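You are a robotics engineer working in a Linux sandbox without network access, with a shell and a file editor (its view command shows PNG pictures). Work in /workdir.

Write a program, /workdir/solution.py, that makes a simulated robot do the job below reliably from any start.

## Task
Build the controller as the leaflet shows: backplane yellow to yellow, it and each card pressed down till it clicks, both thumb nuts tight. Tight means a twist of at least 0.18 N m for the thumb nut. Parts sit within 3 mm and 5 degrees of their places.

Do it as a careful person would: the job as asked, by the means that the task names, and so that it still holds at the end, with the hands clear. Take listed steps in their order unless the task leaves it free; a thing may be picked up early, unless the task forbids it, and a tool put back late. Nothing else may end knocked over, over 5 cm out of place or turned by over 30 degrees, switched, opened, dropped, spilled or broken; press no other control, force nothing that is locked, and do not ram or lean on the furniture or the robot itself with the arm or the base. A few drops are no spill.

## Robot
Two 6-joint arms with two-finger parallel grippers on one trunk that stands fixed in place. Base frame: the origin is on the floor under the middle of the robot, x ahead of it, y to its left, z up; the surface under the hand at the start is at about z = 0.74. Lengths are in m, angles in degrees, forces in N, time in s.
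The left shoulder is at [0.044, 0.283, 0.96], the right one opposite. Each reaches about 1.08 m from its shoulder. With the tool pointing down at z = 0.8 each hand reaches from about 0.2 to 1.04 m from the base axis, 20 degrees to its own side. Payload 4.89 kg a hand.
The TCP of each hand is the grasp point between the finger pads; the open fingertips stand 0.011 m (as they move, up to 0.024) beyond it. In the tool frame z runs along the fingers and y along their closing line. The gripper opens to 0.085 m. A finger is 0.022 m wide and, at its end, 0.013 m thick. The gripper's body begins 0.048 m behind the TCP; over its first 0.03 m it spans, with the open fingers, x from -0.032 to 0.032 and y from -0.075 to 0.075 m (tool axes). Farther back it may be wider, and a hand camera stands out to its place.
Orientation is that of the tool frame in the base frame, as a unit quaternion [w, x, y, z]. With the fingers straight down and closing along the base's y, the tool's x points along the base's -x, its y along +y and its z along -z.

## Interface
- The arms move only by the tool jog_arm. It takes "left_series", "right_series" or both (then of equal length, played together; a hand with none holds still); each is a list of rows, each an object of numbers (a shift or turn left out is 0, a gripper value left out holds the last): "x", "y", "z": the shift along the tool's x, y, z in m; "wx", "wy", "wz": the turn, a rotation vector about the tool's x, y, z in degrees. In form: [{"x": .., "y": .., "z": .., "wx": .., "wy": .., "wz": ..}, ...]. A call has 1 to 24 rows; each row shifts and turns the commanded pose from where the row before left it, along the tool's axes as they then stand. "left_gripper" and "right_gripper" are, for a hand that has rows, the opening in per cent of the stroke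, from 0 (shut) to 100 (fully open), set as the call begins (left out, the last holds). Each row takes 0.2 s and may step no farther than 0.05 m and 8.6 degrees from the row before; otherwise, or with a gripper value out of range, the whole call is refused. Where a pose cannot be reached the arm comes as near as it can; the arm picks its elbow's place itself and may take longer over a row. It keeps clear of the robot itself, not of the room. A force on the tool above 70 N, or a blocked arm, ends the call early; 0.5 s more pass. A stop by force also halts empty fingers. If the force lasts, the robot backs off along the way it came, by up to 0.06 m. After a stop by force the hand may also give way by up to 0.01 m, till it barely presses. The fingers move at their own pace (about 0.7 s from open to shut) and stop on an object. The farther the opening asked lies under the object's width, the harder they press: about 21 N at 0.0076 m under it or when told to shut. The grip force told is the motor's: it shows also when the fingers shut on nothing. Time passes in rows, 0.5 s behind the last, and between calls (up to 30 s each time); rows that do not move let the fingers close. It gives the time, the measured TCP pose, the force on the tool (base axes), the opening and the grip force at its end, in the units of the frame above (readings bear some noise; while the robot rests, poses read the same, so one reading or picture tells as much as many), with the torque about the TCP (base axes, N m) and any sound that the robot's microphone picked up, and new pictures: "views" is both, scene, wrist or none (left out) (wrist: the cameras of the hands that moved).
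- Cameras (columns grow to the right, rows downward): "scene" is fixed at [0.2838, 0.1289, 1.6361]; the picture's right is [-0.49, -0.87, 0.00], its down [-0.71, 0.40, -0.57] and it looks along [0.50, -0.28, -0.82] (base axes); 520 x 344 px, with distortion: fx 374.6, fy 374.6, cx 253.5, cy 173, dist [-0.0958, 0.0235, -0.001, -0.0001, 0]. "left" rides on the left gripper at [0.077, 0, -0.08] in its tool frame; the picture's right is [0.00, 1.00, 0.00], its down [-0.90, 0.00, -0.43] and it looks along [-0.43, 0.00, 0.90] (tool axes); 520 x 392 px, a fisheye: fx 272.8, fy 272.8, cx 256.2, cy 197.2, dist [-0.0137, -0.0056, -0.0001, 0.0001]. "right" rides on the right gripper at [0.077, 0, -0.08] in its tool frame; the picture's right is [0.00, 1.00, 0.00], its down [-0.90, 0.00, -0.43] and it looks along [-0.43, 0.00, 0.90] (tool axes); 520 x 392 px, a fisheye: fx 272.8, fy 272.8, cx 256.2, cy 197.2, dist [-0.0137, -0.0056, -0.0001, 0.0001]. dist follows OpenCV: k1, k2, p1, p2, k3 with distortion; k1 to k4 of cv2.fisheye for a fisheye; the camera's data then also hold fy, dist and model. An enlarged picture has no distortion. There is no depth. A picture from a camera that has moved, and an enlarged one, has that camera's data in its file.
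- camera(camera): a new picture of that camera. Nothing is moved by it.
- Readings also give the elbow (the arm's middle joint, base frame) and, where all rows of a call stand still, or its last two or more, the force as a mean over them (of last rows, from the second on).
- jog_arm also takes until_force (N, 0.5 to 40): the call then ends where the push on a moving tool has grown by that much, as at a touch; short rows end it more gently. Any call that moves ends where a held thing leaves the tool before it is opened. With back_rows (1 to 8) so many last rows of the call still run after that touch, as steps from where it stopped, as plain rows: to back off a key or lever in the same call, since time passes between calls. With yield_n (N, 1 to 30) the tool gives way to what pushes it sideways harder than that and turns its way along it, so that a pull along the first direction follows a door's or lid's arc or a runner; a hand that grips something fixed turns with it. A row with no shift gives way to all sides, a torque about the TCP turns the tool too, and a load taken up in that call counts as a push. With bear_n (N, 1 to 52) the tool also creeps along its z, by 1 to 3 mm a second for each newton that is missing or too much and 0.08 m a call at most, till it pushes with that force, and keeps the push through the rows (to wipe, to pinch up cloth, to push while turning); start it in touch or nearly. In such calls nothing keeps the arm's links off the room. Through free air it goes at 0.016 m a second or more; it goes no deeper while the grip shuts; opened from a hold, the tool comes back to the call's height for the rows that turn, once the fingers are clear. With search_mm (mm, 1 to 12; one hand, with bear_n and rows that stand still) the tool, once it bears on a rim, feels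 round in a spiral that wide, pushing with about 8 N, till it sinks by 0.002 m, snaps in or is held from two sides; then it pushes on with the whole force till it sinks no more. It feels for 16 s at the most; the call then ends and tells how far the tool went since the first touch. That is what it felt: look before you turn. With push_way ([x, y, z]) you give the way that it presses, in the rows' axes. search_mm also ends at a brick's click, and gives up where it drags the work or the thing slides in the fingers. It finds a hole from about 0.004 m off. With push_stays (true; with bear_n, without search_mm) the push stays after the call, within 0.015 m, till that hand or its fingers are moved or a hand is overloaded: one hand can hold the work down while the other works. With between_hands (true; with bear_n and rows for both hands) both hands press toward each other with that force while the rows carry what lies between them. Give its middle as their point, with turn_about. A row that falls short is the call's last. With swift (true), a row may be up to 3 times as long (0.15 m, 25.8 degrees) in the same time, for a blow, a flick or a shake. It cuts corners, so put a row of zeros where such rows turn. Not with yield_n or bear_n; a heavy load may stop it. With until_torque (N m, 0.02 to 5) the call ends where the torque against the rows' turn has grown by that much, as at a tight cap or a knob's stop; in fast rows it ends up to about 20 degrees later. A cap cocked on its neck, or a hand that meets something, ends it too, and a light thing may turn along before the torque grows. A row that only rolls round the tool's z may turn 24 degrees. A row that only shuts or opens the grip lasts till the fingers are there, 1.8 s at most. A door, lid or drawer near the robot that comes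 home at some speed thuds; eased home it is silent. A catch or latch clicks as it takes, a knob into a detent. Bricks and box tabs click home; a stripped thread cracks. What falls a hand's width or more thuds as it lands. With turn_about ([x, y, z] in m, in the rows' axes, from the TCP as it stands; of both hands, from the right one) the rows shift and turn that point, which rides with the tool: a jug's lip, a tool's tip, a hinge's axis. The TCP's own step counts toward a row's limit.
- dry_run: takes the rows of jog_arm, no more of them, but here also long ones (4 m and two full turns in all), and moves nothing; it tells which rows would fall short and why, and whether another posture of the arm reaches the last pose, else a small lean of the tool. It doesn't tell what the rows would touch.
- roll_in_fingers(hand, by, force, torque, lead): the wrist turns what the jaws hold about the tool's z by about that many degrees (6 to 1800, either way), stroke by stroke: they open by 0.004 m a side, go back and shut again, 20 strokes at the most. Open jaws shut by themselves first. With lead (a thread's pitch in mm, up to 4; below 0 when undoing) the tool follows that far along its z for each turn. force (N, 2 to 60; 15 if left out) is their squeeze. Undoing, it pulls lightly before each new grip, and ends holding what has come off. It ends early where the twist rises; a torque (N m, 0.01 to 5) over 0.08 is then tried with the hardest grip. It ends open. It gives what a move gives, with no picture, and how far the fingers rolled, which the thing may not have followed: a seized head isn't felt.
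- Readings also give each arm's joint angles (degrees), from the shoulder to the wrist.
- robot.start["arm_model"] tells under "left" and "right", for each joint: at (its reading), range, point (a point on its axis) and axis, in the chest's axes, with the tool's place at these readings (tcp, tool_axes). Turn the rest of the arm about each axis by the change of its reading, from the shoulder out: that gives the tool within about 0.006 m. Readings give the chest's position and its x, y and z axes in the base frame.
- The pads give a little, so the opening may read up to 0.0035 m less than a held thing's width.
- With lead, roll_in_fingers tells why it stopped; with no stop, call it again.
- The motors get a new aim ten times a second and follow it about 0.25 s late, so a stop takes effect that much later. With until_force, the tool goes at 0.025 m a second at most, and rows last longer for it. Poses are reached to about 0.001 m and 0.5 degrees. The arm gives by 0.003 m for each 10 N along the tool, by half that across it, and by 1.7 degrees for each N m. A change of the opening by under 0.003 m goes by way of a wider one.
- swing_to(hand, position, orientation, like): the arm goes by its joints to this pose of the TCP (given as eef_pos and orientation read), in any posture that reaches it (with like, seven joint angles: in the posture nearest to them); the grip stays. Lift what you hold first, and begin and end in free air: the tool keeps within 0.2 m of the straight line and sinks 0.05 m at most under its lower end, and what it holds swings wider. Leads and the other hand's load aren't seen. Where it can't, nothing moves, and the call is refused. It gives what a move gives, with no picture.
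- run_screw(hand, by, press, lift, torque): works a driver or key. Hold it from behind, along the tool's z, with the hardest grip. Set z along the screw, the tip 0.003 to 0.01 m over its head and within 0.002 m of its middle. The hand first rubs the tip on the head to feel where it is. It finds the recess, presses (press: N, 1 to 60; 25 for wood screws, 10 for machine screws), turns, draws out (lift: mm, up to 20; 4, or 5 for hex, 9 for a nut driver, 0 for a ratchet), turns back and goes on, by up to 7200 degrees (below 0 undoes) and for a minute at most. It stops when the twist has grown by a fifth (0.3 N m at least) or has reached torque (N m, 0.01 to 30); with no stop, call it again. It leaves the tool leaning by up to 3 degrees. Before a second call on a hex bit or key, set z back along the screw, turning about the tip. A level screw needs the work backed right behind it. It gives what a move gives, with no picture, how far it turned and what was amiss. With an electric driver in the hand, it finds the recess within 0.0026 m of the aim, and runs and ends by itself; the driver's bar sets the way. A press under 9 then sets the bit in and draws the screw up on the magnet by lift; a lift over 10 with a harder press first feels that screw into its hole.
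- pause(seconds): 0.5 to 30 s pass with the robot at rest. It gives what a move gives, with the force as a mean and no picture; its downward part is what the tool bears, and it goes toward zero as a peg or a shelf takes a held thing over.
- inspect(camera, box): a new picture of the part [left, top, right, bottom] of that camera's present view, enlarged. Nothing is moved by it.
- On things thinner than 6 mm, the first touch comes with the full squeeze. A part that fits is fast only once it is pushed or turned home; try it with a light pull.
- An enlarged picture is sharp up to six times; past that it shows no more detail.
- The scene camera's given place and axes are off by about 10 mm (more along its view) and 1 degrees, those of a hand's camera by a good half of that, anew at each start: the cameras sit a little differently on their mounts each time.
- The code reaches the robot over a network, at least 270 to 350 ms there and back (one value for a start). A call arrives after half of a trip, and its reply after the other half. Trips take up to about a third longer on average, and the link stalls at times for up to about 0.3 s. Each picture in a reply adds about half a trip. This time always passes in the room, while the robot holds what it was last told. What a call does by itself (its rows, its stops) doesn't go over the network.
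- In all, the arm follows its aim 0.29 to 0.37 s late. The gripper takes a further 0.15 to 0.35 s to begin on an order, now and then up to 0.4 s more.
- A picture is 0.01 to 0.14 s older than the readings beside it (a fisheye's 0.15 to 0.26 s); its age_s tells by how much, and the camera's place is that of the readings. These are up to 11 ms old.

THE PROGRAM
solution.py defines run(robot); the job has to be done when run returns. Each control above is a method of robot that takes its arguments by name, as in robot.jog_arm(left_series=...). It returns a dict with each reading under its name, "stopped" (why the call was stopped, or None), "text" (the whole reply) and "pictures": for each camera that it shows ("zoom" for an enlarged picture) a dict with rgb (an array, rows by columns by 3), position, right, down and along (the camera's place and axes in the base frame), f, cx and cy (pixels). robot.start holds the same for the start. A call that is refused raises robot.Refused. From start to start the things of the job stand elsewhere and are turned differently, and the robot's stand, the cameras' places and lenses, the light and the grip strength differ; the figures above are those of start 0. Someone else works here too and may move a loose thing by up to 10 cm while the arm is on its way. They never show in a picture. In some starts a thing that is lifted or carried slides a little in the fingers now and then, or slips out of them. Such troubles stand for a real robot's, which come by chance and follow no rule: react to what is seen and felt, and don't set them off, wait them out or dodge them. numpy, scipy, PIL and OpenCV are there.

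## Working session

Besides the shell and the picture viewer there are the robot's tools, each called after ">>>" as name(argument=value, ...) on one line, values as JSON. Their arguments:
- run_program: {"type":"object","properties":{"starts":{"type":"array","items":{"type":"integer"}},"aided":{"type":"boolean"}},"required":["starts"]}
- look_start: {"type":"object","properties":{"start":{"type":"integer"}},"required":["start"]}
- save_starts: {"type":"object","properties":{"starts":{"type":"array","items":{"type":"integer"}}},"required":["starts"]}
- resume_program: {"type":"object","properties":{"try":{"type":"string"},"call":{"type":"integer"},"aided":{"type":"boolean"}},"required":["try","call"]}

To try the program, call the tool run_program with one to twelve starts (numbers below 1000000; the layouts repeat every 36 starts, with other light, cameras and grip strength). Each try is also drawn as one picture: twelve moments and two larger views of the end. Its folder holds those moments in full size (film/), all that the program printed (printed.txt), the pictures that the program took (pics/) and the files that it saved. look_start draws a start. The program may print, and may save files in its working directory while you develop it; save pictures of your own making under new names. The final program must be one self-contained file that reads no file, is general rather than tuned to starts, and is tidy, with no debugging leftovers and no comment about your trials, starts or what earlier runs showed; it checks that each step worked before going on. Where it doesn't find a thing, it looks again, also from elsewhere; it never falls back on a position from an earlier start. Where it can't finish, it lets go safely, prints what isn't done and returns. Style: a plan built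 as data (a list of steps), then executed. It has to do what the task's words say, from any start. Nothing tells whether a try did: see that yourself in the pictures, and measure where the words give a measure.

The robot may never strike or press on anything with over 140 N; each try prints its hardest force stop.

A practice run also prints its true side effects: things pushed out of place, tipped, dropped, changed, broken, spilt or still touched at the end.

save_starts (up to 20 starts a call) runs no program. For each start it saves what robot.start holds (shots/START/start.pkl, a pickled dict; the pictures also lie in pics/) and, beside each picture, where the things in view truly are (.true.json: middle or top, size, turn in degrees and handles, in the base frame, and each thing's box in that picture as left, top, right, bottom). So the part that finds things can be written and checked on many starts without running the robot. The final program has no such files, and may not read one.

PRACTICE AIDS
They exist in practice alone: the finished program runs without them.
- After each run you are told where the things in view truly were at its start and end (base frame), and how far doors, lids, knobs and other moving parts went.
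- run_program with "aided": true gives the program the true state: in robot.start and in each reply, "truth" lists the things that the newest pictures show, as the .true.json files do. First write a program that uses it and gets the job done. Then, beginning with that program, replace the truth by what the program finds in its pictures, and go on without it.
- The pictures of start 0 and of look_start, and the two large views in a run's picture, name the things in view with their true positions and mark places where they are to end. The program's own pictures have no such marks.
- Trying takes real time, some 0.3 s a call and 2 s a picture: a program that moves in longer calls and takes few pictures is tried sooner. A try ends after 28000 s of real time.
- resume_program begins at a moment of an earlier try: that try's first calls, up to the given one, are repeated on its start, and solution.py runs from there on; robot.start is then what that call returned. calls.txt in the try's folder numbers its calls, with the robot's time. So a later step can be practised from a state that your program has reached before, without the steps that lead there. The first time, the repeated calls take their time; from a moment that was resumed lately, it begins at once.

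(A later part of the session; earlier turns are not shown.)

```bash
cd /workdir && ls && wc -l src/*.py && ls runs | tail -30
```

```text
dev
pics
runs
shots
solution.py
src
start0
tools
v
   123 src/a_geometry.py
   182 src/b_shapes.py
   189 src/c_arm.py
   354 src/d_fitting.py
   148 src/d_fitting2.py
   119 src/e_planning.py
   125 src/f_plan.py
   208 src/g_bench.py
   236 src/g_planner.py
   436 src/h_job.py
    12 src/z_run.py
  2132 total
029_start15
029_start17
029_start19
029_start22
029_start24
029_start25
029_start26
029_start27
029_start29
029_start31
029_start32
029_start33
030_start146
030_start154
030_start157
030_start158
030_start162
030_start164
030_start169
030_start174
030_start175
030_start176
030_start178
030_start179
031_start0
031_start1
031_start13
031_start3
031_start5
031_start7
```

```bash
cd /workdir && cat src/a_geometry.py src/b_shapes.py src/c_arm.py
```

```text
"""Builds the controller of the leaflet: backplane, six cards, filter, fan, bar and two thumb nuts.

Lengths are in mm and angles in degrees; poses are 4 x 4 matrices. Parts are found by fitting
their edges to the pictures of the hand cameras, which are first calibrated on the fingers.
"""
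import collections
import contextlib
import functools
import itertools
import re
from dataclasses import dataclass, replace

import cv2
import numpy as np
from numpy.linalg import inv
from scipy.ndimage import median_filter, minimum_filter
from scipy.optimize import linear_sum_assignment
from scipy.spatial.transform import Rotation

TABLE = 740.0
SIDES = ("right", "left")


class Trouble(Exception):
    """A step did not go as it should."""


class Stuck(Exception):
    """The job cannot go on."""


# ---------------------------------------------------------------- poses

def pose(x=0.0, y=0.0, z=0.0, yaw=0.0):
    c, s = np.cos(np.radians(yaw)), np.sin(np.radians(yaw))
    return np.array([[c, -s, 0, x], [s, c, 0, y], [0, 0, 1, z], [0, 0, 0, 1.0]])


def turn(x=0.0, y=0.0, z=0.0):
    """The pose of a rotation vector."""
    T = np.eye(4)
    T[:3, :3] = cv2.Rodrigues(np.radians([float(x), float(y), float(z)]))[0]
    return T


def twist(v):
    """The pose of a shift and a rotation vector."""
    T = turn(*v[3:])
    T[:3, 3] = v[:3]
    return T


def untwist(T):
    return np.r_[T[:3, 3], Rotation.from_matrix(T[:3, :3]).as_rotvec(degrees=True)]


def placed(points):
    """The poses that stand at these points."""
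    T = np.tile(np.eye(4), points.shape[:-1] + (1, 1))
    T[..., :3, 3] = points
    return T


def apply(T, points):
    return np.asarray(points, float) @ T[:3, :3].T + T[:3, 3]


def nudged(T, v):
    """T shifted and turned about its own origin, along the base's axes."""
    out = turn(*v[3:]) @ T
    out[:3, 3] = T[:3, 3] + v[:3]
    return out


def offset(A, B):
    """The nudge that takes A to B."""
    spin = Rotation.from_matrix(B[:3, :3] @ A[:3, :3].T).as_rotvec(degrees=True)
    return np.r_[B[:3, 3] - A[:3, 3], spin]


def raised(T, height):
    return pose(z=height) @ T


def backed(T, way):
    """A tool pose drawn back along the fingers."""
    return T @ pose(z=-way)


def on_table(T):
    return pose(*T[:2, 3], TABLE, yaw_of(T))


def yaw_of(T):
    return np.degrees(np.arctan2(T[1, 0], T[0, 0]))


def tilt_of(T):
    return np.degrees(np.arccos(np.clip(T[..., 2, 2], -1, 1)))


def rotation_between(a, b):
    """The rotation vector that turns one direction into another."""
    axis = np.cross(a, b)
    return axis / norm(axis) * np.degrees(np.arctan2(norm(axis), np.dot(a, b))) if norm(axis) > 1e-9 else np.array(
        [180.0 * (np.dot(a, b) < 0), 0, 0])


def wrap(angle):
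    return (angle + 180) % 360 - 180


def norm(v):
    return float(np.linalg.norm(v))


def lengths(vectors):
    return np.linalg.norm(vectors, axis=-1)


DOWN = np.diag([-1.0, 1, -1, 1])
PAD_MIDDLE = pose(z=15)
MOUNT = pose(77, 0, -80) @ turn(y=-25.5) @ pose(yaw=90)


# ---------------------------------------------------------------- shapes

def box(x, y, z):
    """A box from three ranges; a single number stands for a range to both sides."""
    return np.array([np.sort([-r, r] if np.isscalar(r) else r) for r in (x, y, z)], float).T


def mirrored(axis, *boxes):
    flip = np.where(np.arange(3) == "xy".index(axis), -1, 1)
    return [*boxes, *(np.sort(b * flip, axis=0) for b in boxes)]


def shifted(boxes, xs):
    return [b + [x, 0, 0] for x in xs for b in boxes]


def ring(x, z, radius, count=12):
    angles = np.linspace(0, 2 * np.pi, count + 1)
    points = np.c_[x + radius * np.cos(angles), radius * np.sin(angles), np.full(count + 1, z)]
    return list(zip(points, points[1:]))


def corners(b):
    return np.array(list(itertools.product(*b.T)))


def outline(boxes):
    return [(c[i], c[i | bit]) for c in map(corners, boxes) for i in range(8) for bit in (1, 2, 4) if not i & bit]


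def dotted(lines, spacing):
    """The lines cut into short pieces."""
    pieces = []
    for a, b in np.array(lines, float):
        count = max(1, round(norm(b - a) / spacing))
        pieces += [a + np.outer([k + 0.12, k + 0.88], b - a) / count for k in range(count)]
    return np.array(pieces)


def hidden(points, eye, boxes):
    """Which of the points the boxes hide from the eye."""
    rays = (eye - points).T
    rays = 1 / np.where(np.abs(rays) < 1e-9, 1e-9, rays)[:, None]
    low, high = ((boxes[:, k].T[..., None] + inset - points.T[:, None]) * rays for k, inset in ((0, 0.15), (1, -0.15)))
    enter, leave = np.minimum(low, high).max(0), np.maximum(low, high).min(0)
    return ((enter < leave) & (leave > 0) & (enter < 1)).any(0)


def spots(xs, ys, z):
    return [(x, y, z) for x in xs for y in ys]


class Shape:
    """Solid boxes, and the pieces of edge and coloured spots by which they are recognised."""

    def __init__(self, boxes, lines=None, spacing=8.0, **colours):
        self.boxes = np.array(boxes)
        self.pieces = dotted(outline(boxes) if lines is None else lines, spacing)
        self.colours = {colour: np.array(points, float) for colour, points in colours.items()}
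        self.bounds = np.array([self.boxes[:, 0].min(0), self.boxes[:, 1].max(0)])
        self.middle = self.bounds.mean(0)

    def holding(self, part, slot, *colours):
        """This shape with a part that stands in one of its slots."""
        shift = [slot, 0, HOLDER_FLOOR]
        both = Shape(np.r_[self.boxes, part.boxes + shift], **self.colours,
                     **{colour: part.colours[colour] + shift for colour in colours})
        both.pieces = np.r_[self.pieces, part.pieces + shift]
        return both


@dataclass(eq=False)
class Thing:
    """A thing in the room. Its pose is given in the frame of the arm or thing that holds it, else in the base's."""
    name: str
    shape: Shape
    pose: np.ndarray = None
    holder: object = None
    step: object = None

    @property
    def place(self):
        return self.holder.place @ self.pose if self.holder else self.pose

    @property
    def pivot(self):
        """The frame, given in its own, along and about which it may be out of place."""
        return inv(self.pose) @ PAD_MIDDLE if isinstance(self.holder, Arm) else pose(*self.shape.middle)

    def twisted(self, v):
        return self.pose @ self.pivot @ twist(v) @ inv(self.pivot)

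    def hand_to(self, holder):
        self.pose, self.holder = inv(holder.place) @ self.place if holder else self.place, holder


# Each part's origin is the middle of its underside. In the finished controller all parts lie as
# the cage does: x along it, away from its yellow end.
CARD_SLOTS = (-98, -70, -42, -14, 14, 42)
FAN_SLOT, FILTER_SLOT, STUD = 78, 104, 124
RACK_SLOTS, STAND_SLOTS, HOLDER_FLOOR = (-85, -51, -17, 17, 51, 85), (25, -25), 5


def cage_shape():
    frame = [box(130, 58, (0.5, 6.5)), *mirrored("y", box(130, (54, 58), (45.3, 57))),
             *mirrored("x", box((118.3, 130), 54, (6.5, 57)), box((118.3, 130), 10.7, (57, 101.3))),
             *shifted(mirrored("y", box(4.6, (46.4, 53.8), (6.5, 58.2))), CARD_SLOTS + (FAN_SLOT, FILTER_SLOT)),
             box((-116.8, -113), 45, (6.5, 12)), box((56, 60), 45, (6.5, 12)),
             *mirrored("y", box((-113, 56), (41.1, 45), (6.5, 12)))]
    marks = [((x + side, -58, 57), (x + side, -54, 57)) for x in CARD_SLOTS for side in (-9, 9)]
    return Shape(frame + shifted([box(3, 3, (101, 118))], (-STUD, STUD)), outline(frame) + marks,
                 yellow=spots([-124], [-45, -35, -25, 25, 35, 45], 57))


def holder_shape(length, slots):
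    guides = shifted(mirrored("y", box(4.8, (46, 53.8), (4.2, 39))), slots)
    return Shape([box(length, 56, (0, 4.2)), *mirrored("y", box(11.4, (56, 77.3), (0, 2))), *guides],
                 dark=spots([5 - length, 0, length - 5], [-45, -20, 20, 45], 4.2), white=spots([-7, 7], [-72, 72], 2))


def card_shape(colour, parts_depth):
    board, handle = box(0.9, 49.8, (8.5, 73)), box(5.8, 23.6, (69.7, 86.6))
    tab, parts = box(0.9, (-35, 22.5), (0, 8.5)), box((0.9, parts_depth), 33, (17, 56))
    coloured = (spots([0], [-16, -8, 0, 8, 16], 86.6) + spots([-5.8], [-12, -6, 0, 6, 12], 80)
                + spots([-0.9, 0.9], [-42, 42], 30) + spots([-0.9, 0.9], [-42, 42], 64))
    return Shape([handle, board, tab, parts], outline([handle, board]), 5.0, **{colour: coloured})


def cassette_shape(thickness, colour):
    handle, body = box(min(thickness, 5.9), 23.5, (79.2, 93.4)), box(thickness, 43.8, (0, 79.2))
    coloured = (spots([0], [-16, 0, 16], 93.4) + spots([0], [-35, 35], 79.2)
                + spots([-thickness, thickness], [-40, 40], 10) + spots([-thickness, thickness], [-40, 40], 55))
    return Shape([handle, body, *mirrored("y", box(0.8, (43.8, 50), (2, 69.5)))], spacing=5.0, **{colour: coloured})


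def backplane_shape():
    solid = [box(83.8, 41, (0, 1.6)), *shifted([box(5.3, (-38.4, 26.4), (1.6, 11.2))], range(-70, 71, 28))]
    slots = [((x + side, -34, 11.2), (x + side, 22, 11.2)) for x in range(-70, 71, 28) for side in (-1.5, 1.5)]
    return Shape(solid, outline(solid) + slots, yellow=spots([-80], range(-30, 31, 15), 1.6),
                 green=spots(range(-56, 57, 28), [-25, 0, 35], 1.6))


def bar_shape():
    solid = [box(135, 8.9, (0, 9.7))]
    return Shape(solid, outline(solid) + ring(-STUD, 9.7, 3.9, 8) + ring(STUD, 9.7, 3.9, 8),
                 even=spots(range(-105, 106, 15), [0], 9.7), bare=spots(range(-120, 121, 20), [-26, 26], 0))


def nut_shape():
    wheel = [box(x, y, (5, 13.6)) for x, y in ((12.2, 4.5), (4.5, 12.2), (9.1, 9.1))]
    rings = [ring(0, z, *size) for z, *size in ((13.6, 13.4, 16), (5, 13.4, 16), (13.6, 3.5, 8), (0, 6.5), (0, 3.5, 8))]
    return Shape(wheel + [box(4.4, 4.4, (0, 5))], sum(rings, []),
                 yellow=[point for z in (13.6, 5) for point, _ in ring(0, z, 9.5, 6)])


def pads_shape():
    """The pads of the open fingers and the rim of the palm, in the tool frame."""
    lines = np.array([((11, 49.2, -26.4), (11, 49.2, 7)), ((11, 44.1, -26.4), (11, 44.1, 7)),
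                      ((-11, 42.7, -24.4), (-11, 42.7, 7)), ((-7, 42.7, 11.1), (7, 42.7, 11.1)),
                      ((8.7, 44.2, 10.6), (8.7, 49.2, 10.6)), ((11, 44.5, -26.4), (11, 49.7, -26.4)),
                      ((15, 10, -52.1), (15, 19, -52.1))])
    return Shape([box(1, 1, (-200, -199))], [*lines, *(lines * [1, -1, 1])], 4.0)


CAGE, BACKPLANE, BAR, NUT, PADS = cage_shape(), backplane_shape(), bar_shape(), nut_shape(), pads_shape()
RACK, STAND = holder_shape(102, RACK_SLOTS), holder_shape(50, STAND_SLOTS)
FAN, FILTER = cassette_shape(8.8, "dark"), cassette_shape(3.9, "orange")
CARDS = {colour: card_shape(colour, depth) for colour, depth in dict(red=12, blue=4, white=4, green=4, yellow=11).items()}
LOADED_RACK = functools.reduce(lambda rack, slot: rack.holding(CARDS["blue"], slot), RACK_SLOTS, RACK)
LOADED_STAND = STAND.holding(FAN, STAND_SLOTS[0]).holding(FILTER, STAND_SLOTS[1], "orange")
FULL_CAGE = Shape([box(130, 58, (0, 60)), box(110, 50, (60, 90)), box(135, 24, (90, 112))])


def hand_in_view(opening):
    """Boxes that cover what the fingers and the palm hide from the hand's own camera."""
    inner, tip = opening / 2 + 0.3, fingertip(opening)
    return np.array(mirrored("y", box(12, (inner, inner + 7.5), (-20, tip + 1)),
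                             box(12, (inner + 7, inner + 14), (-20, tip - 4)),
                             box(19, (inner - 0.12 * opening, inner + 42), (-80, tip - 38)))
                    + [box(16, 45, (-80, -51))])


# ---------------------------------------------------------------- arms

SHOULDER = {"left": np.array([60.0, 420, 960]), "right": np.array([60.0, -420, 960])}
UPPER_ARM, FOREARM, WRIST_SIDE, WRIST_LINK, HAND_LENGTH = 425.0, 392.0, 134.0, 100.0, 242.0
STROKE = 85.0
STILL = [{"x": 0.0}] * 2


def fingertip(opening):
    """How far the fingertips stand beyond the TCP."""
    return float(np.interp(opening, [0, 15, 26, 38, 51, 68, 85], [24, 24, 23.6, 22.7, 21.1, 17, 10.7]))


@dataclass
class Posture:
    """Where the arm's links lie, with the elbow up, for a pose of the tool or for each of many."""
    heading: np.ndarray
    spare: np.ndarray
    roll: np.ndarray
    joints: tuple


def posture(side, T):
    inward = 1 if side == "right" else -1
    wrist = T[..., :3, 3] - HAND_LENGTH * T[..., :3, 2]
    away = wrist - SHOULDER[side]
    heading = np.arctan2(away[..., 1], away[..., 0]) - inward * np.arcsin(
        np.minimum(1, WRIST_SIDE / lengths(away[..., :2])))
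    across = np.stack([-np.sin(heading), np.cos(heading), 0 * heading], -1)
    link = np.cross(T[..., :3, 2], across)
    link /= np.maximum(lengths(link), 1e-9)[..., None]
    knuckle = wrist - WRIST_LINK * link
    end = knuckle - inward * WRIST_SIDE * across
    span = end - SHOULDER[side]
    reach = lengths(span)[..., None]
    along = np.minimum(UPPER_ARM, (UPPER_ARM ** 2 - FOREARM ** 2 + reach ** 2) / (2 * reach))
    elbow = SHOULDER[side] + (span * along + np.cross(span, across) * np.sqrt(UPPER_ARM ** 2 - along ** 2)) / reach
    roll = np.arctan2(-(link * T[..., :3, 1]).sum(-1), -(link * T[..., :3, 0]).sum(-1))
    spare = np.minimum(UPPER_ARM + FOREARM - reach, reach - 230)[..., 0]
    return Posture(np.degrees(heading), spare, np.degrees(roll), (wrist, knuckle, end, elbow))


def lean_and_yaw(side, T):
    """A tool pose as a yaw within the wrist's range, and a lean from the vertical that turns with it."""
    lean = rotation_between((0, 0, -1), T[:3, 2])
    yaw = yaw_of(turn(*-lean) @ T @ DOWN)
    arm = posture(side, T)
    near = arm.heading + arm.roll
    return np.r_[apply(pose(yaw=-yaw), lean), near + wrap(yaw - near)]


def between(side, A, B, step):
    """Poses from A to B that never take the wrist through the end of its range."""
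    a, b = lean_and_yaw(side, A), lean_and_yaw(side, B)
    count = int(np.ceil(max(norm(B[:3, 3] - A[:3, 3]) / step, norm(b - a) / 7.5, 1e-6)))
    poses = []
    for share in np.arange(1, count + 1) / count:
        v = a + (b - a) * share
        poses.append(pose(*A[:3, 3] + (B[:3, 3] - A[:3, 3]) * share, v[3]) @ turn(*v[:3]) @ DOWN)
    return poses


class Arm:
    """One arm. Its moves are relative, so a Kalman filter keeps track of the commanded pose."""

    READING = np.diag([1.0] * 3 + [0.18 ** 2] * 3)

    def __init__(self, robot, side, sounds):
        self.robot, self.side, self.sounds = robot, side, sounds
        self.reply = robot.start
        self.mount, self.table_colour, self.pinch = MOUNT, None, 0.0
        self.resync()

    def read(self, name):
        return np.array(self.reply[f"{self.side}_{name}"], float)

    @property
    def place(self):
        return self.T

    @property
    def measured(self):
        w, x, y, z = self.read("orientation")
        T = pose(*self.read("eef_pos") * 1000)
        T[:3, :3] = Rotation.from_quat([x, y, z, w]).as_matrix()
        return T

    @property
    def width(self):
        return float(self.read("width")) * 1000

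    @property
    def force(self):
        return self.read("ft_force")

    @property
    def touch(self):
        """A point on the line along which the force on the tool acts."""
        return self.T[:3, 3] + 1000 * np.cross(self.force, self.read("wrist_torque")) / max(1, norm(self.force) ** 2)

    @property
    def dropped(self):
        return self.width < self.pinch / 2

    def resync(self):
        self.T, self.doubt, self.seen_at = self.measured, self.READING.copy(), self.measured

    def advance(self, T):
        x, y, z = np.radians(T[:3, 3] - self.T[:3, 3])
        F = np.eye(6)
        F[:3, 3:] = [[0, z, -y], [-z, 0, x], [y, -x, 0]]
        self.T, self.doubt = T, F @ self.doubt @ F.T + self.READING * 1e-3

    def correct(self, pace):
        """Takes in the newest reading, if it is a fresh one of an unloaded arm. After a quick move it counts less."""
        if norm(self.force) > 3.5 or norm(offset(self.seen_at, self.measured)) < 8:
            return
        self.seen_at = self.measured
        error = offset(self.T, self.measured)
        if norm(error[:3]) > 5 + pace / 4 or norm(error[3:]) > 1.5:
            return self.resync()
        gain = self.doubt @ inv(self.doubt + self.READING + np.diag([(pace / 12) ** 2] * 3 + [0] * 3))
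        self.T, self.doubt = nudged(self.T, gain @ error), self.doubt - gain @ self.doubt

    def listen(self, reply):
        self.sounds.update(re.findall(r"\w+", " ".join(re.findall(r"heard: (.*)", reply["text"]))))
        return reply

    def take(self, reply):
        self.reply = self.listen(reply)
        return reply

    def jog(self, rows, opening=None, **options):
        options[f"{self.side}_series"] = rows
        if opening is not None:
            options[f"{self.side}_gripper"] = float(np.clip(opening / STROKE * 100, 0, 100))
        return self.take(self.robot.jog_arm(**options))

    def follow(self, poses, opening=None, **options):
        """Goes through the poses, one a row. Tells whether it got to the last."""
        steps = [untwist(inv(A) @ B) for A, B in zip([self.T] + poses, poses)]
        pace = max(norm(v[:3]) + 4 * norm(v[3:]) for v in steps)
        while steps:
            chunk, steps = steps[:24], steps[24:]
            rows = [dict(zip(("x", "y", "z", "wx", "wy", "wz"), map(float, np.r_[v[:3] / 1000, v[3:]])))
                    for v in chunk]
            track = list(itertools.accumulate(map(twist, chunk), np.matmul, initial=self.T))
            reply = self.jog(rows, opening, **options)
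            stop = reply["stopped"] or ""
            if self.dropped:
                self.resync()
                raise Trouble("the part slipped out of the fingers")
            if "as was asked" in stop and "row's line" in stop:
                row = int(re.search(r"row (\d+)", stop).group(1))
                self.stop_between(track[max(0, row - 3)], track[row])
                return False
            if stop or "out of reach" in reply["text"]:
                self.resync()
                raise Trouble(f"the {self.side} arm was held up ({stop or 'out of reach'})")
            self.advance(track[-1])
        self.correct(pace)
        return True

    def stop_between(self, A, B):
        way = offset(A, B)
        length = norm(way[:3])
        if length < 0.1:
            return self.resync()
        line = np.r_[way[:3] / length, 0, 0, 0]
        self.advance(nudged(A, way * (offset(A, self.measured) @ line) / length))
        self.doubt += np.outer(line, line) * 1.0

    def move(self, *targets, step=48.0, angle=8.4, rest=1, opening=None, **options):
        poses = [self.T]
        for target in targets:
            start, way = poses[-1], offset(poses[-1], target)
            count = int(np.ceil(max(norm(way[:3]) / step, norm(way[3:]) / angle, 1e-6)))
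            poses += [nudged(start, way * k / count) for k in range(1, count + 1)]
        return self.follow(poses[1:] + [poses[-1]] * rest, opening, **options)

    def feel(self, target, force, step, rest=0):
        """Moves slowly toward the target. Tells whether it met something on the way."""
        return not self.move(target, step=step, angle=2.0, rest=rest, until_force=force)

    def grip(self, opening):
        self.pinch = 0.0
        self.jog(STILL, opening)
```

```bash
cd /workdir && cat src/d_fitting.py src/d_fitting2.py
```

```text
# ---------------------------------------------------------------- fitting shapes to pictures

VIEW_DOUBT = (0.5, 0.5, 0.5, 0.1, 0.1, 0.1)
HUES = {"red": (0, 14), "orange": (22, 9), "yellow": (46, 13), "green": (143, 25), "blue": (230, 20)}


class View:
    """A picture of a hand camera, with the pose that the tool had: as commanded, unless it was read well off that."""

    def __init__(self, arm, picture):
        read = pose(*np.multiply(picture["position"], 1000))
        read[:3, :3] = np.transpose([picture["right"], picture["down"], picture["along"]])
        error = offset(arm.T, read @ inv(MOUNT))
        share = norm(error[:3]) ** 2 / (norm(error[:3]) ** 2 + 1.6 ** 2)
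        self.arm, self.opening = arm, arm.width
        self.tool = nudged(arm.T, error * np.repeat([share, 0.8], 3))
        self.f, self.centre = picture["f"], np.array([picture["cx"], picture["cy"]])
        self.lens = picture.get("dist") if picture.get("model") == "fisheye" else None
        self.rgb = cv2.GaussianBlur(picture["rgb"].astype(np.float32), (0, 0), 0.7)
        self.tones = 16 * np.sqrt(self.rgb + 4)

    @property
    def camera(self):
        return self.tool @ self.arm.mount

    def frame_of(self, thing):
        """The thing's pose in the camera's frame."""
        return inv(self.arm.mount) @ thing.pose if thing.holder is self.arm else inv(self.camera) @ thing.place

    def project(self, points):
        flat = points[..., :2] / np.maximum(points[..., 2:], 1e-3)
        if self.lens is not None:
            radius = np.maximum(np.linalg.norm(flat, axis=-1, keepdims=True), 1e-9)
            angle = np.arctan(radius)
            flat = flat / radius * angle * np.polyval(np.r_[self.lens[::-1], 1], angle ** 2)
        return flat * self.f + self.centre

    def within(self, pixels, margin=3):
        inside = ((pixels > margin) & (pixels < np.array(self.rgb.shape[1::-1]) - 1 - margin)).all(-1)
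        return inside if self.lens is None else inside & (np.linalg.norm(pixels - self.centre, axis=-1) < 270)

    def clear(self, points, things):
        """Which of the points (camera frame) neither the things nor the hand hide."""
        seen = ~hidden(apply(self.arm.mount, points), self.arm.mount[:3, 3], hand_in_view(self.opening))
        for thing in things:
            back = inv(self.frame_of(thing))
            local = apply(back, points)
            behind = seen & hidden(local, back[:3, 3], thing.shape.bounds[None])
            if behind.any():
                seen[behind] = ~hidden(local[behind], back[:3, 3], thing.shape.boxes)
        return seen

    def shows(self, points, things):
        """The pixels of the points (camera frame), and which of them are in sight."""
        pixels = self.project(points)
        seen = self.within(pixels)
        seen[seen] = self.clear(points[seen], things)
        return pixels, seen

    def likeness(self, colour):
        """How much each pixel has that colour, from 0 to 1, judged against the table's."""
        hue, tint, light = cv2.split(cv2.cvtColor(self.rgb / self.arm.table_colour, cv2.COLOR_RGB2HSV))
        if colour in HUES:
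            middle, width = HUES[colour]
            return np.exp(-(wrap(hue - middle) / width) ** 2) * ramp(tint, 0.08, 0.3)
        grey = ramp(tint, 0.3, 0.15)
        if colour == "dark":
            return grey * ramp(light, 0.75, 0.55)
        if colour == "white":
            return grey * ramp(light, 0.85, 1.15)
        spread = np.abs(light - cv2.blur(light, (3, 3))) if colour == "even" else cv2.blur(
            np.abs(light - cv2.blur(light, (5, 5))), (3, 3))
        even = ramp(spread, 0.04, 0.01) * ramp(light, 0.5, 0.7)
        return even * (grey if colour == "even" else ramp(tint, 0.1, 0.05))


def ramp(value, zero, one):
    return np.clip((value - zero) / (one - zero), 0, 1)


def disc(size):
    return cv2.getStructuringElement(cv2.MORPH_ELLIPSE, (round(size) | 1,) * 2)


def sample(image, pixels):
    grid = np.ascontiguousarray(pixels, np.float32).reshape(len(pixels), -1, 2)
    return cv2.remap(image, grid, None, cv2.INTER_LINEAR, borderMode=cv2.BORDER_REPLICATE).reshape(
        pixels.shape[:-1] + image.shape[2:])


class Trace:
    """The pieces of edge that a view shows of a thing and of what it holds, and the picture's edges beside each."""

    def __init__(self, view, thing, things, reach):
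        self.view, self.thing, self.frame = view, thing, view.frame_of(thing) @ thing.pivot
        riders = [apply(rider.pose, rider.shape.pieces) for rider in things if rider.holder is thing]
        ends = apply(view.frame_of(thing), np.concatenate([thing.shape.pieces] + riders))
        pixels = view.project(ends)
        run = pixels[:, 1] - pixels[:, 0]
        shown = view.within(pixels).all(1) & (np.linalg.norm(run, axis=1) > 2)
        if thing.shape is not PADS:
            shown[shown] = view.clear(ends[shown].reshape(-1, 3), things).reshape(-1, 2).all(1)
        self.count = int(shown.sum())
        if not self.count:
            return
        self.points, pixels, run = ends[shown].mean(1), pixels[shown], run[shown]
        normal = run[:, ::-1] * [-1, 1] / np.linalg.norm(run, axis=1, keepdims=True)
        middle = view.project(self.points)
        self.slope = np.stack([((view.project(self.points + 0.01 * axis) - middle) * normal).sum(1) / 0.01
                               for axis in np.eye(3)], 1)
        self.worth = np.ones(self.count)
        if thing.holder is view.arm and thing.shape is not PADS:
            # An edge that is seen nearly from the pads' plane tells nothing of a slide along them.
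            own = self.slope @ self.frame[:3, :3]
            own *= np.abs(own) > 0.14 * lengths(own)[:, None]
            self.slope, self.worth = own @ self.frame[:3, :3].T, np.where(own[:, ::2].any(1), 1, 0.3)
        beside = np.arange(-reach - 1.0, reach + 1.1, 0.5)
        strip = (middle[:, None, None] + run[:, None, None] * np.linspace(-0.5, 0.5, 7)[:, None, None]
                 + normal[:, None, None] * beside[:, None])
        profile = sample(view.tones, strip).mean(1)
        steep = np.linalg.norm(profile[:, 2:] - profile[:, :-2], axis=2)
        before, here, after = steep[:, :-2], steep[:, 1:-1], steep[:, 2:]
        self.strength = np.minimum(here / 14, 1) * ((here >= before) & (here > after) & (here > 2.5))
        self.beside = beside[2:-2] + np.clip(0.25 * (before - after) / np.minimum(before - 2 * here + after, -1e-6),
                                             -0.25, 0.25)
        self.reach = reach

    def lever(self, frame):
        """Pixels that each piece moves for a twist of its thing in that frame (given in the camera's)."""
        slope = self.slope @ frame[:3, :3]
        return np.c_[slope, np.radians(np.cross(apply(inv(frame), self.points), slope))]

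    def nearest(self):
        """How far beside each piece its edge lies, and how plain that is."""
        best = (np.sqrt(self.strength) * np.exp(-2 * (self.beside / self.reach) ** 2)).argmax(1)
        rows = np.arange(self.count)
        return self.beside[rows, best], self.strength[rows, best]

    def votes(self, twists):
        """How many pieces meet an edge after each of these twists of the thing."""
        echo = cv2.GaussianBlur(self.strength.astype(np.float32), (0, 0), 2.5, sigmaY=0.01)
        echo = np.pad(echo - echo.mean(1, keepdims=True), ((0, 0), (1, 1)))
        shifts = (twists @ self.lever(self.frame).T).astype(np.float32)
        columns = np.clip(np.rint(2 * shifts + echo.shape[1] // 2), 0, echo.shape[1] - 1).astype(np.int16)
        return echo[np.arange(self.count), columns].sum(1)


def traces_of(views, wanted, things, reach):
    traces = [Trace(view, thing, things, reach) for view in views for thing in wanted]
    return [trace for trace in traces if trace.count]


def sweep(view, thing, things, spans, count=1):
    """Poses of the thing, within spans about its pivot, at which many of its edges meet the picture's."""
    spans = np.array(spans, float)
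    probe = Trace(view, thing, things, 1)
    if not probe.count:
        return [thing.pose]
    pixels = np.abs(probe.lever(probe.frame))[probe.worth == probe.worth.max()] * spans
    steps = np.minimum(np.ceil(np.percentile(pixels, 75, axis=0) / 1.5), 15).astype(int)
    grid = np.array(list(itertools.product(*(np.arange(-n, n + 1) for n in steps))))
    shares = grid / np.maximum(steps, 1)
    trace = Trace(view, thing, things, int(min(np.percentile(pixels.sum(1), 90), 70)) + 3)
    votes = trace.votes(shares * spans)
    votes, poses = votes - 0.03 * votes.max() * (shares ** 2).sum(1), []
    for _ in range(count):
        best = votes.argmax()
        poses.append(thing.twisted(spans * shares[best]))
        votes[np.abs(grid - grid[best]).max(1) < 3] = -np.inf
    return poses


def fit(views, wanted, things, reaches=(5, 4, 3, 2, 2), mount_doubt=None):
    """Moves the wanted things, each within its doubt, till their edges lie on those of the views.

    With mount_doubt the camera's mount and the views' poses are fitted too.
    """
    doubts = [doubt for doubt in wanted.values()]
    if mount_doubt is not None:
        doubts += [VIEW_DOUBT] * len(views) + [mount_doubt]
    prior = np.diag(np.maximum(np.concatenate(doubts), 1e-4) ** -2.0)
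    moved = np.zeros(len(prior))
    for reach in reaches:
        traces = traces_of(views, wanted, things, reach)
        if not traces:
            return
        blocks = []
        for trace in traces:
            block = np.zeros((trace.count, len(doubts), 6))
            block[:, list(wanted).index(trace.thing)] = trace.lever(trace.frame)
            if mount_doubt is not None:
                block[:, -1] = -trace.lever(np.eye(4))
                if trace.thing.holder is not trace.view.arm:
                    block[:, len(wanted) + views.index(trace.view)] = -trace.lever(inv(trace.view.arm.mount))
            blocks.append(block.reshape(trace.count, -1))
        J = np.concatenate(blocks)
        gaps, trust = np.concatenate([trace.nearest() for trace in traces], axis=1)
        step = np.zeros(len(prior))
        for _ in range(6):
            weighted = J.T * trust / (1 + ((gaps - J @ step) / (0.22 * reach)) ** 2)
            step = np.linalg.solve(weighted @ J + prior, weighted @ gaps - prior @ moved)
        moved += step
        changes = step.reshape(-1, 6)
        for thing, change in zip(wanted, changes):
            thing.pose = thing.twisted(change)
        if mount_doubt is not None:
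            for view, change in zip(views, changes[len(wanted):]):
                view.tool = view.tool @ twist(change)
            views[0].arm.mount = views[0].arm.mount @ twist(changes[-1])


def support(views, thing, things):
    """The share of the thing's edges in view that lie on edges of the pictures."""
    found = [(*trace.nearest(), trace.worth, lengths(trace.slope)) for trace in traces_of(views, [thing], things, 3)]
    gaps, trust, worth, scale = np.concatenate(found + [[[0], [0], [2], [0]]], axis=1)
    return float(np.average((np.abs(gaps) < np.clip(0.35 * scale, 1.2, 2)) * np.minimum(2 * trust, 1), weights=worth))


def best_fit(view, thing, things, rivals, doubt, handicap):
    """Fits the thing from its pose and from the rival ones, and keeps what the view supports best."""
    trials = []
    for thing.pose in [thing.pose] + rivals:
        fit([view], {thing: doubt}, things, (7, 5, 4, 3, 2, 2))
        trials.append((support([view], thing, things) - handicap * bool(trials), thing.pose))
    thing.pose = max(trials, key=lambda trial: trial[0])[1]


def match(view, thing, things, spans, doubt):
    """Moves the thing to the pose within the spans that the view supports best."""
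    best_fit(view, thing, things, sweep(view, thing, things, spans, 4), doubt, 0.02)


def match_held(view, part, things):
    """Finds how a part lies in the fingers. Where the view tells little of that, it allows only for a slide downward."""
    eye = inv(view.frame_of(part))[:3, 3] - part.shape.middle
    if part.shape is NUT or part.step.drop and abs(eye[0]) < norm(eye) / 2:
        slid = pose(*view.tool[2, :3] * (-6, 0, -6)) @ part.pose
        best_fit(view, part, things, [slid], (2, 0.3, 0.5, 0.2, 0.05, 0.2), 0.06)
    else:
        match(view, part, things, (5, 0, 7, 0, 6, 0), (2, 0.3, 2, 0.25, 1.5, 0.25))


def colour_match(views, thing, things, default=0):
    """How well the thing's coloured spots agree with the views, by the worst colour in sight; else the default."""
    matches = []
    for colour, points in thing.shape.colours.items():
        values = []
        for view in views:
            pixels, seen = view.shows(apply(view.frame_of(thing), points), things)
            values += list(sample(view.likeness(colour), pixels[:, None])[seen, 0])
        if values:
            matches.append(np.mean(values))
    return float(min(matches, default=default))


def recognised(views, thing, things):
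    return support(views, thing, things) > 0.5 and colour_match(views, thing, things, 1) > 0.12


def calibrate(view):
    """Finds where the camera sits on its hand from a view of the open fingers. Tells how well that went."""
    arm = view.arm
    pads = Thing("pads", PADS, np.eye(4), arm)
    trials = []
    for depth in range(-20, 21, 4):
        arm.mount = MOUNT @ pose(z=depth)
        arm.mount = inv(sweep(view, pads, [], (10, 10, 0, 0, 0, 0))[0]) @ arm.mount
        fit([view], {pads: np.zeros(6)}, [], (8, 6, 4, 3, 2, 2), mount_doubt=(3, 3, 3, 0.7, 0.7, 0.7))
        trials.append((support([view], pads, []), arm.mount))
    share, arm.mount = max(trials, key=lambda trial: trial[0])
    return share


# ---------------------------------------------------------------- searching the table

CELL = 3.0
BENCH = np.stack(np.meshgrid(np.arange(480, 1170, CELL), np.arange(-840, 480, CELL), indexing="ij"), -1)


def bench_map(views, things, height, feature):
    """A feature of the views, laid on the level plane at that height and averaged. It is 0 where none sees."""
    points = np.dstack([BENCH, np.full(BENCH.shape[:2], TABLE + height)])
    total = weights = 0
    for view in views:
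        local = apply(inv(view.camera), points)
        coarse = local[1::3, 1::3]
        seen = view.shows(coarse.reshape(-1, 3), things)[1].reshape(coarse.shape[:2])
        weight = cv2.resize(seen.astype(np.float32), BENCH.shape[1::-1]) ** 2 / (local ** 2).sum(2) ** 2
        total, weights = total + weight * feature(view, view.project(local)), weights + weight
    return total / np.maximum(weights, 1e-20)


def edge_feature(view, pixels):
    """Edges as complex numbers: their plainness, turned by twice their direction."""
    tones = sample(view.tones, pixels)
    square = ((cv2.Sobel(tones, -1, 0, 1) + 1j * cv2.Sobel(tones, -1, 1, 0)) ** 2).mean(2)
    return -square / (np.abs(square) + 40 ** 2)


def seen_from_above(shape):
    """The middles and directions of a shape's level edges that show from above, grouped by height."""
    pieces = shape.pieces[np.abs(shape.pieces[:, 0, 2] - shape.pieces[:, 1, 2]) < 0.1]
    pieces = pieces[~hidden(pieces.mean(1) + [0, 0, 0.3], np.array([0, 0, 1e6]), shape.boxes * [1.001, 1.001, 1])]
    pieces = pieces[::max(1, len(pieces) // 120)]
    middles, runs = pieces.mean(1), pieces[:, 1] - pieces[:, 0]
    return middles, np.exp(2j * np.arctan2(runs[:, 1], runs[:, 0]))


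def search(views, shape, things, count=4):
    """Likely poses of a shape that stands on the table, the best first."""
    middles, directions = seen_from_above(shape)
    levels = np.round(middles[:, 2] / 5) * 5
    edges = {level: bench_map(views, things, level, edge_feature) for level in set(levels)}
    margin = 50
    edges = {level: [np.pad(cv2.GaussianBlur(part.astype(np.float32), (0, 0), 0.7), margin)
                     for part in (image.real, image.imag)] for level, image in edges.items()}
    layers = []
    for colour, points in shape.colours.items():
        image = bench_map(views, things, points[0, 2], lambda view, pixels: sample(view.likeness(colour), pixels))
        layers.append((np.pad(image.astype(np.float32), margin), points, 0.5 / len(points) / len(shape.colours)))
    rows, columns = BENCH.shape[:2]
    best, best_yaw = np.zeros((rows, columns), np.float32), np.zeros((rows, columns))
    for yaw in np.arange(0, 360, 360 if shape is NUT else 2.5):
        score = np.zeros((rows, columns), np.float32)

        def add(image, point, weight):
            i, j = np.rint(apply(pose(yaw=yaw), point)[:2] / CELL).astype(int) + margin
            cv2.scaleAdd(image[i:i + rows, j:j + columns], weight, score, score)

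        for middle, level, direction in zip(middles, levels, directions * np.exp(2j * np.radians(yaw))):
            add(edges[level][0], middle, direction.real / len(middles))
            add(edges[level][1], middle, direction.imag / len(middles))
        for image, points, weight in layers:
            for point in points:
                add(image, point, weight)
        best_yaw[score > best], best = yaw, np.maximum(best, score)
    poses = []
    for _ in range(count):
        cell = np.unravel_index(best.argmax(), best.shape)
        poses.append((float(best[cell]), pose(*BENCH[cell], TABLE, best_yaw[cell])))
        best[np.linalg.norm(BENCH - BENCH[cell], axis=2) < 25] = 0
    return poses


def table_colour(views):
    """The colour of the table, which fills most of the bench."""
    points = np.c_[BENCH[70:160:3, ::3].reshape(-1, 2), np.full(BENCH[70:160:3, ::3].size // 2, TABLE)]
    colours = []
    for view in views:
        pixels, seen = view.shows(apply(inv(view.camera), points), [])
        colours.append(sample(view.rgb, pixels[seen][:, None])[:, 0])
    return np.median(np.concatenate(colours), axis=0)


# ---------------------------------------------------------------- searching the space around a spot

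BINS = 12
LINES = np.array([pose(yaw=137.508 * k)[:3, :3] @ (np.sqrt(1 - z * z), 0, z) for k, z in enumerate(np.linspace(0, 1, 110))])


def edge_maps(view, size):
    """For each direction in the picture, how much nearer each pixel is to such an edge than those around it."""
    square = ((cv2.Sobel(view.tones, -1, 1, 0) + 1j * cv2.Sobel(view.tones, -1, 0, 1)) ** 2).mean(2)
    plain, maps = ramp(np.abs(square) ** 0.5, 10, 35), []
    for angle in np.arange(BINS) * 2 * np.pi / BINS:
        along = (plain * ramp(-np.cos(np.angle(square) - angle), 0.55, 0.9)).astype(np.float32)
        near = cv2.GaussianBlur(cv2.dilate(along, disc(size)), (0, 0), size / 4)
        maps.append(near - 0.7 * cv2.GaussianBlur(near, (0, 0), 2.5 * size))
    return np.array(maps)


class Space:
    """A grid of points over the table, with what the views show at each that the known things don't account for."""

    def __init__(self, views, things, spot, spacing):
        steps = np.arange(-40, 40) * spacing
        z, x, y = np.meshgrid(TABLE + np.arange(0, 80 + 30 * spacing, spacing), spot[0] + steps, spot[1] + steps, indexing="ij")
        self.views, self.spacing, self.strides = views, spacing, np.array([80, 1, 80 * 80])
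        self.points = np.stack([x, y, z], -1).reshape(-1, 3)
        self.depth = np.full(len(self.points), np.inf)
        for thing in things:
            local = apply(inv(thing.place), self.points)
            near = np.flatnonzero(((local > thing.shape.bounds[0] - 4) & (local < thing.shape.bounds[1] + 4)).all(1))
            for low, high in thing.shape.boxes:
                self.depth[near] = np.minimum(self.depth[near], np.maximum(low - local[near], local[near] - high).max(1))
        self.pixels, self.slopes, seen = [], [], []
        for view in views:
            local = apply(inv(view.camera), self.points)
            pixels = view.project(local)
            coarse = local.reshape(z.shape + (3,))[::2, ::2, ::2]
            shown = view.shows(coarse.reshape(-1, 3), things)[1].reshape(coarse.shape[:3])
            seen.append(shown.repeat(2, 0).repeat(2, 1).repeat(2, 2)[:len(z)].ravel() & view.within(pixels))
            columns, rows = np.rint(np.where(seen[-1][:, None], pixels, 0)).astype(np.int32).T
            self.pixels.append(rows * view.rgb.shape[1] + columns)
            self.slopes.append(np.array([(view.project(local + axis) - pixels) @ (1, 1j)
                                         for axis in view.camera[:3, :3]], np.complex64))
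        self.weights = (seen / np.maximum(np.sum(seen, 0), 2.5)).astype(np.float32)

    def volume(self, values):
        """The views' values averaged, as bytes. What lies in a known thing counts against, what lies on it counts nothing."""
        mean = (self.weights * values).sum(0)
        mean = np.where(self.depth < -1.5, -1, np.where(self.depth < 2, np.minimum(mean, 0), mean))
        return np.rint(100 + 100 * mean).astype(np.uint16)

    def edges(self):
        """A volume for the edges along each of the LINES."""
        maps = [edge_maps(view, self.spacing * np.median(np.abs(slopes).max(0))).reshape(BINS, -1)
                for view, slopes in zip(self.views, self.slopes)]
        return [self.volume([edge[np.rint(np.angle(line @ slopes) * (BINS / np.pi)).astype(int) % BINS, pixels]
                             for edge, slopes, pixels in zip(maps, self.slopes, self.pixels)])
                for line in LINES.astype(np.float32)]

    def colour(self, colour):
        return self.volume([1.3 * cv2.blur(view.likeness(colour), (5, 5)).ravel()[pixels] - 0.3
                            for view, pixels in zip(self.views, self.pixels)])


def attitudes(shape, spacing):
    """Rotations that move the shape's corners by about two spacings each. Half turns about its z are left out."""
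    half = np.ptp(shape.bounds, axis=0) / 2
    step, roll_step = np.degrees(2 * spacing / half.max()), min(45, np.degrees(2 * spacing / np.sort(half)[1]))
    angles = [(yaw, pitch, roll) for pitch in np.linspace(-90, 90, round(180 / step) | 1)
              for yaw in np.arange(0, 180, step / max(np.cos(np.radians(pitch)), 0.05))
              for roll in np.linspace(0, 360, 4 * round(90 / roll_step), endpoint=False)]
    return Rotation.from_euler("ZYX", angles, degrees=True).as_matrix() @ pose(yaw=90 * (half[1] > half[0]))[:3, :3]


def search_space(views, shape, things, spot, count=30):
    """Likely poses of a shape that lies anyhow near the spot, the best first."""
    space = Space(views, things, spot, 2.0 if shape is NUT else 4.0)
    pieces = shape.pieces[np.linspace(0, len(shape.pieces) - 1, 50).astype(int)]
    runs, (colour, coloured) = pieces[:, 1] - pieces[:, 0], next(iter(shape.colours.items()))
    points = np.r_[pieces.mean(1), coloured[::max(1, len(coloured) // 9)]] - shape.middle
    edges, tint, found = space.edges(), space.colour(colour), []
    for R in attitudes(shape, space.spacing):
        shifts = np.rint(points @ R.T / space.spacing).astype(int) @ space.strides
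        first, last = -shifts.min(), len(tint) - shifts.max()
        if first >= last:
            continue
        total = np.zeros(last - first, np.uint16)
        volumes = [edges[k] for k in np.abs(runs @ R.T @ LINES.T).argmax(1)]
        for shift, volume in itertools.zip_longest(shifts, volumes, fillvalue=tint):
            total += volume[first + shift:last + shift]
        best = total.argmax()
        T = np.eye(4)
        T[:3] = np.c_[R, space.points[first + best] - R @ shape.middle]
        found.append((float(total[best]), T))
    scores, poses = map(np.array, zip(*found))
    outlines, chosen = shape.pieces[::10, 0] @ poses[:, :3, :3].transpose(0, 2, 1) + poses[:, None, :3, 3], []
    for _ in range(count):
        best = scores.argmax()
        chosen.append(poses[best])
        scores[lengths(outlines - outlines[best]).max(1) < 4.5 * space.spacing] = -np.inf
    return chosen


def turned(shape, T, **angles):
    """The pose turned about the shape's middle."""
    return T @ pose(*shape.middle) @ turn(**angles) @ pose(*-shape.middle)


def lookalikes(shape, T):
    """Poses near this one, or turned over, in which the shape would look much the same."""
    ways = (T, turned(shape, T, x=180), turned(shape, T, y=180), T @ pose(yaw=180))[:2 if shape is NUT else 4]
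    near = [T @ pose(x, y) for x, y in ((5, 0), (-5, 0), (0, 5), (0, -5))]
    return [way @ pose(z=z) for way in ways for z in (0, 5, -5)] + near


def distinct(found, shape):
    """The scored poses without those that have the shape's middle where an earlier one has it."""
    middles = np.array([apply(T, shape.middle) for _, T in found])
    return [entry for k, entry in enumerate(found) if (lengths(middles[:k] - middles[k]) > 12).all()]


def likelihood(views, thing, things):
    """How well the thing's edges and colour agree with the views.

    It is less where little of the thing is in sight, where it would float and where it would lie inside another.
    """
    in_sight = sum(trace.count for trace in traces_of(views, [thing], things, 1)) / len(views) / len(thing.shape.pieces)
    agreement = support(views, thing, things) + 0.3 * ramp(colour_match(views, thing, things), 0.1, 0.5)
    over, beside = (clearance(thing.shape.boxes, thing.place, others)
                    for others in ([BENCH_TOP], [other for other in things if other is not thing]))
    amiss = max(0, -over - 2.5, -beside - 7.5, min(over, beside) - 4)
    return agreement * ramp(in_sight, 0, 0.12) - min(0.04 * amiss, 0.4)


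def faces_front(views, card, things):
    """Whether the card's label and chips, which are rich in contrast, are on the face that its pose says."""
    votes = 0
    for view, way in itertools.product(views, (1, -1)):
        frame = view.frame_of(card)
        eye = inv(frame)[:3, 3] - card.shape.middle
        for depth, heights in ((5.8, np.arange(73, 85)), (0.9, np.arange(20, 56, 3))):
            points = [(way * depth, y, z) for y in range(-18, 19) for z in heights]
            pixels, seen = view.shows(apply(frame, points), things)
            if seen.mean() > 0.4 and way * eye[0] > 0.2 * norm(eye):
                light = sample(view.rgb, pixels[seen][:, None]).sum(2)
                votes += eye[0] / norm(eye) * np.clip(light.std() / light.mean() - 0.13, -0.1, 0.1)
    return votes >= 0
```

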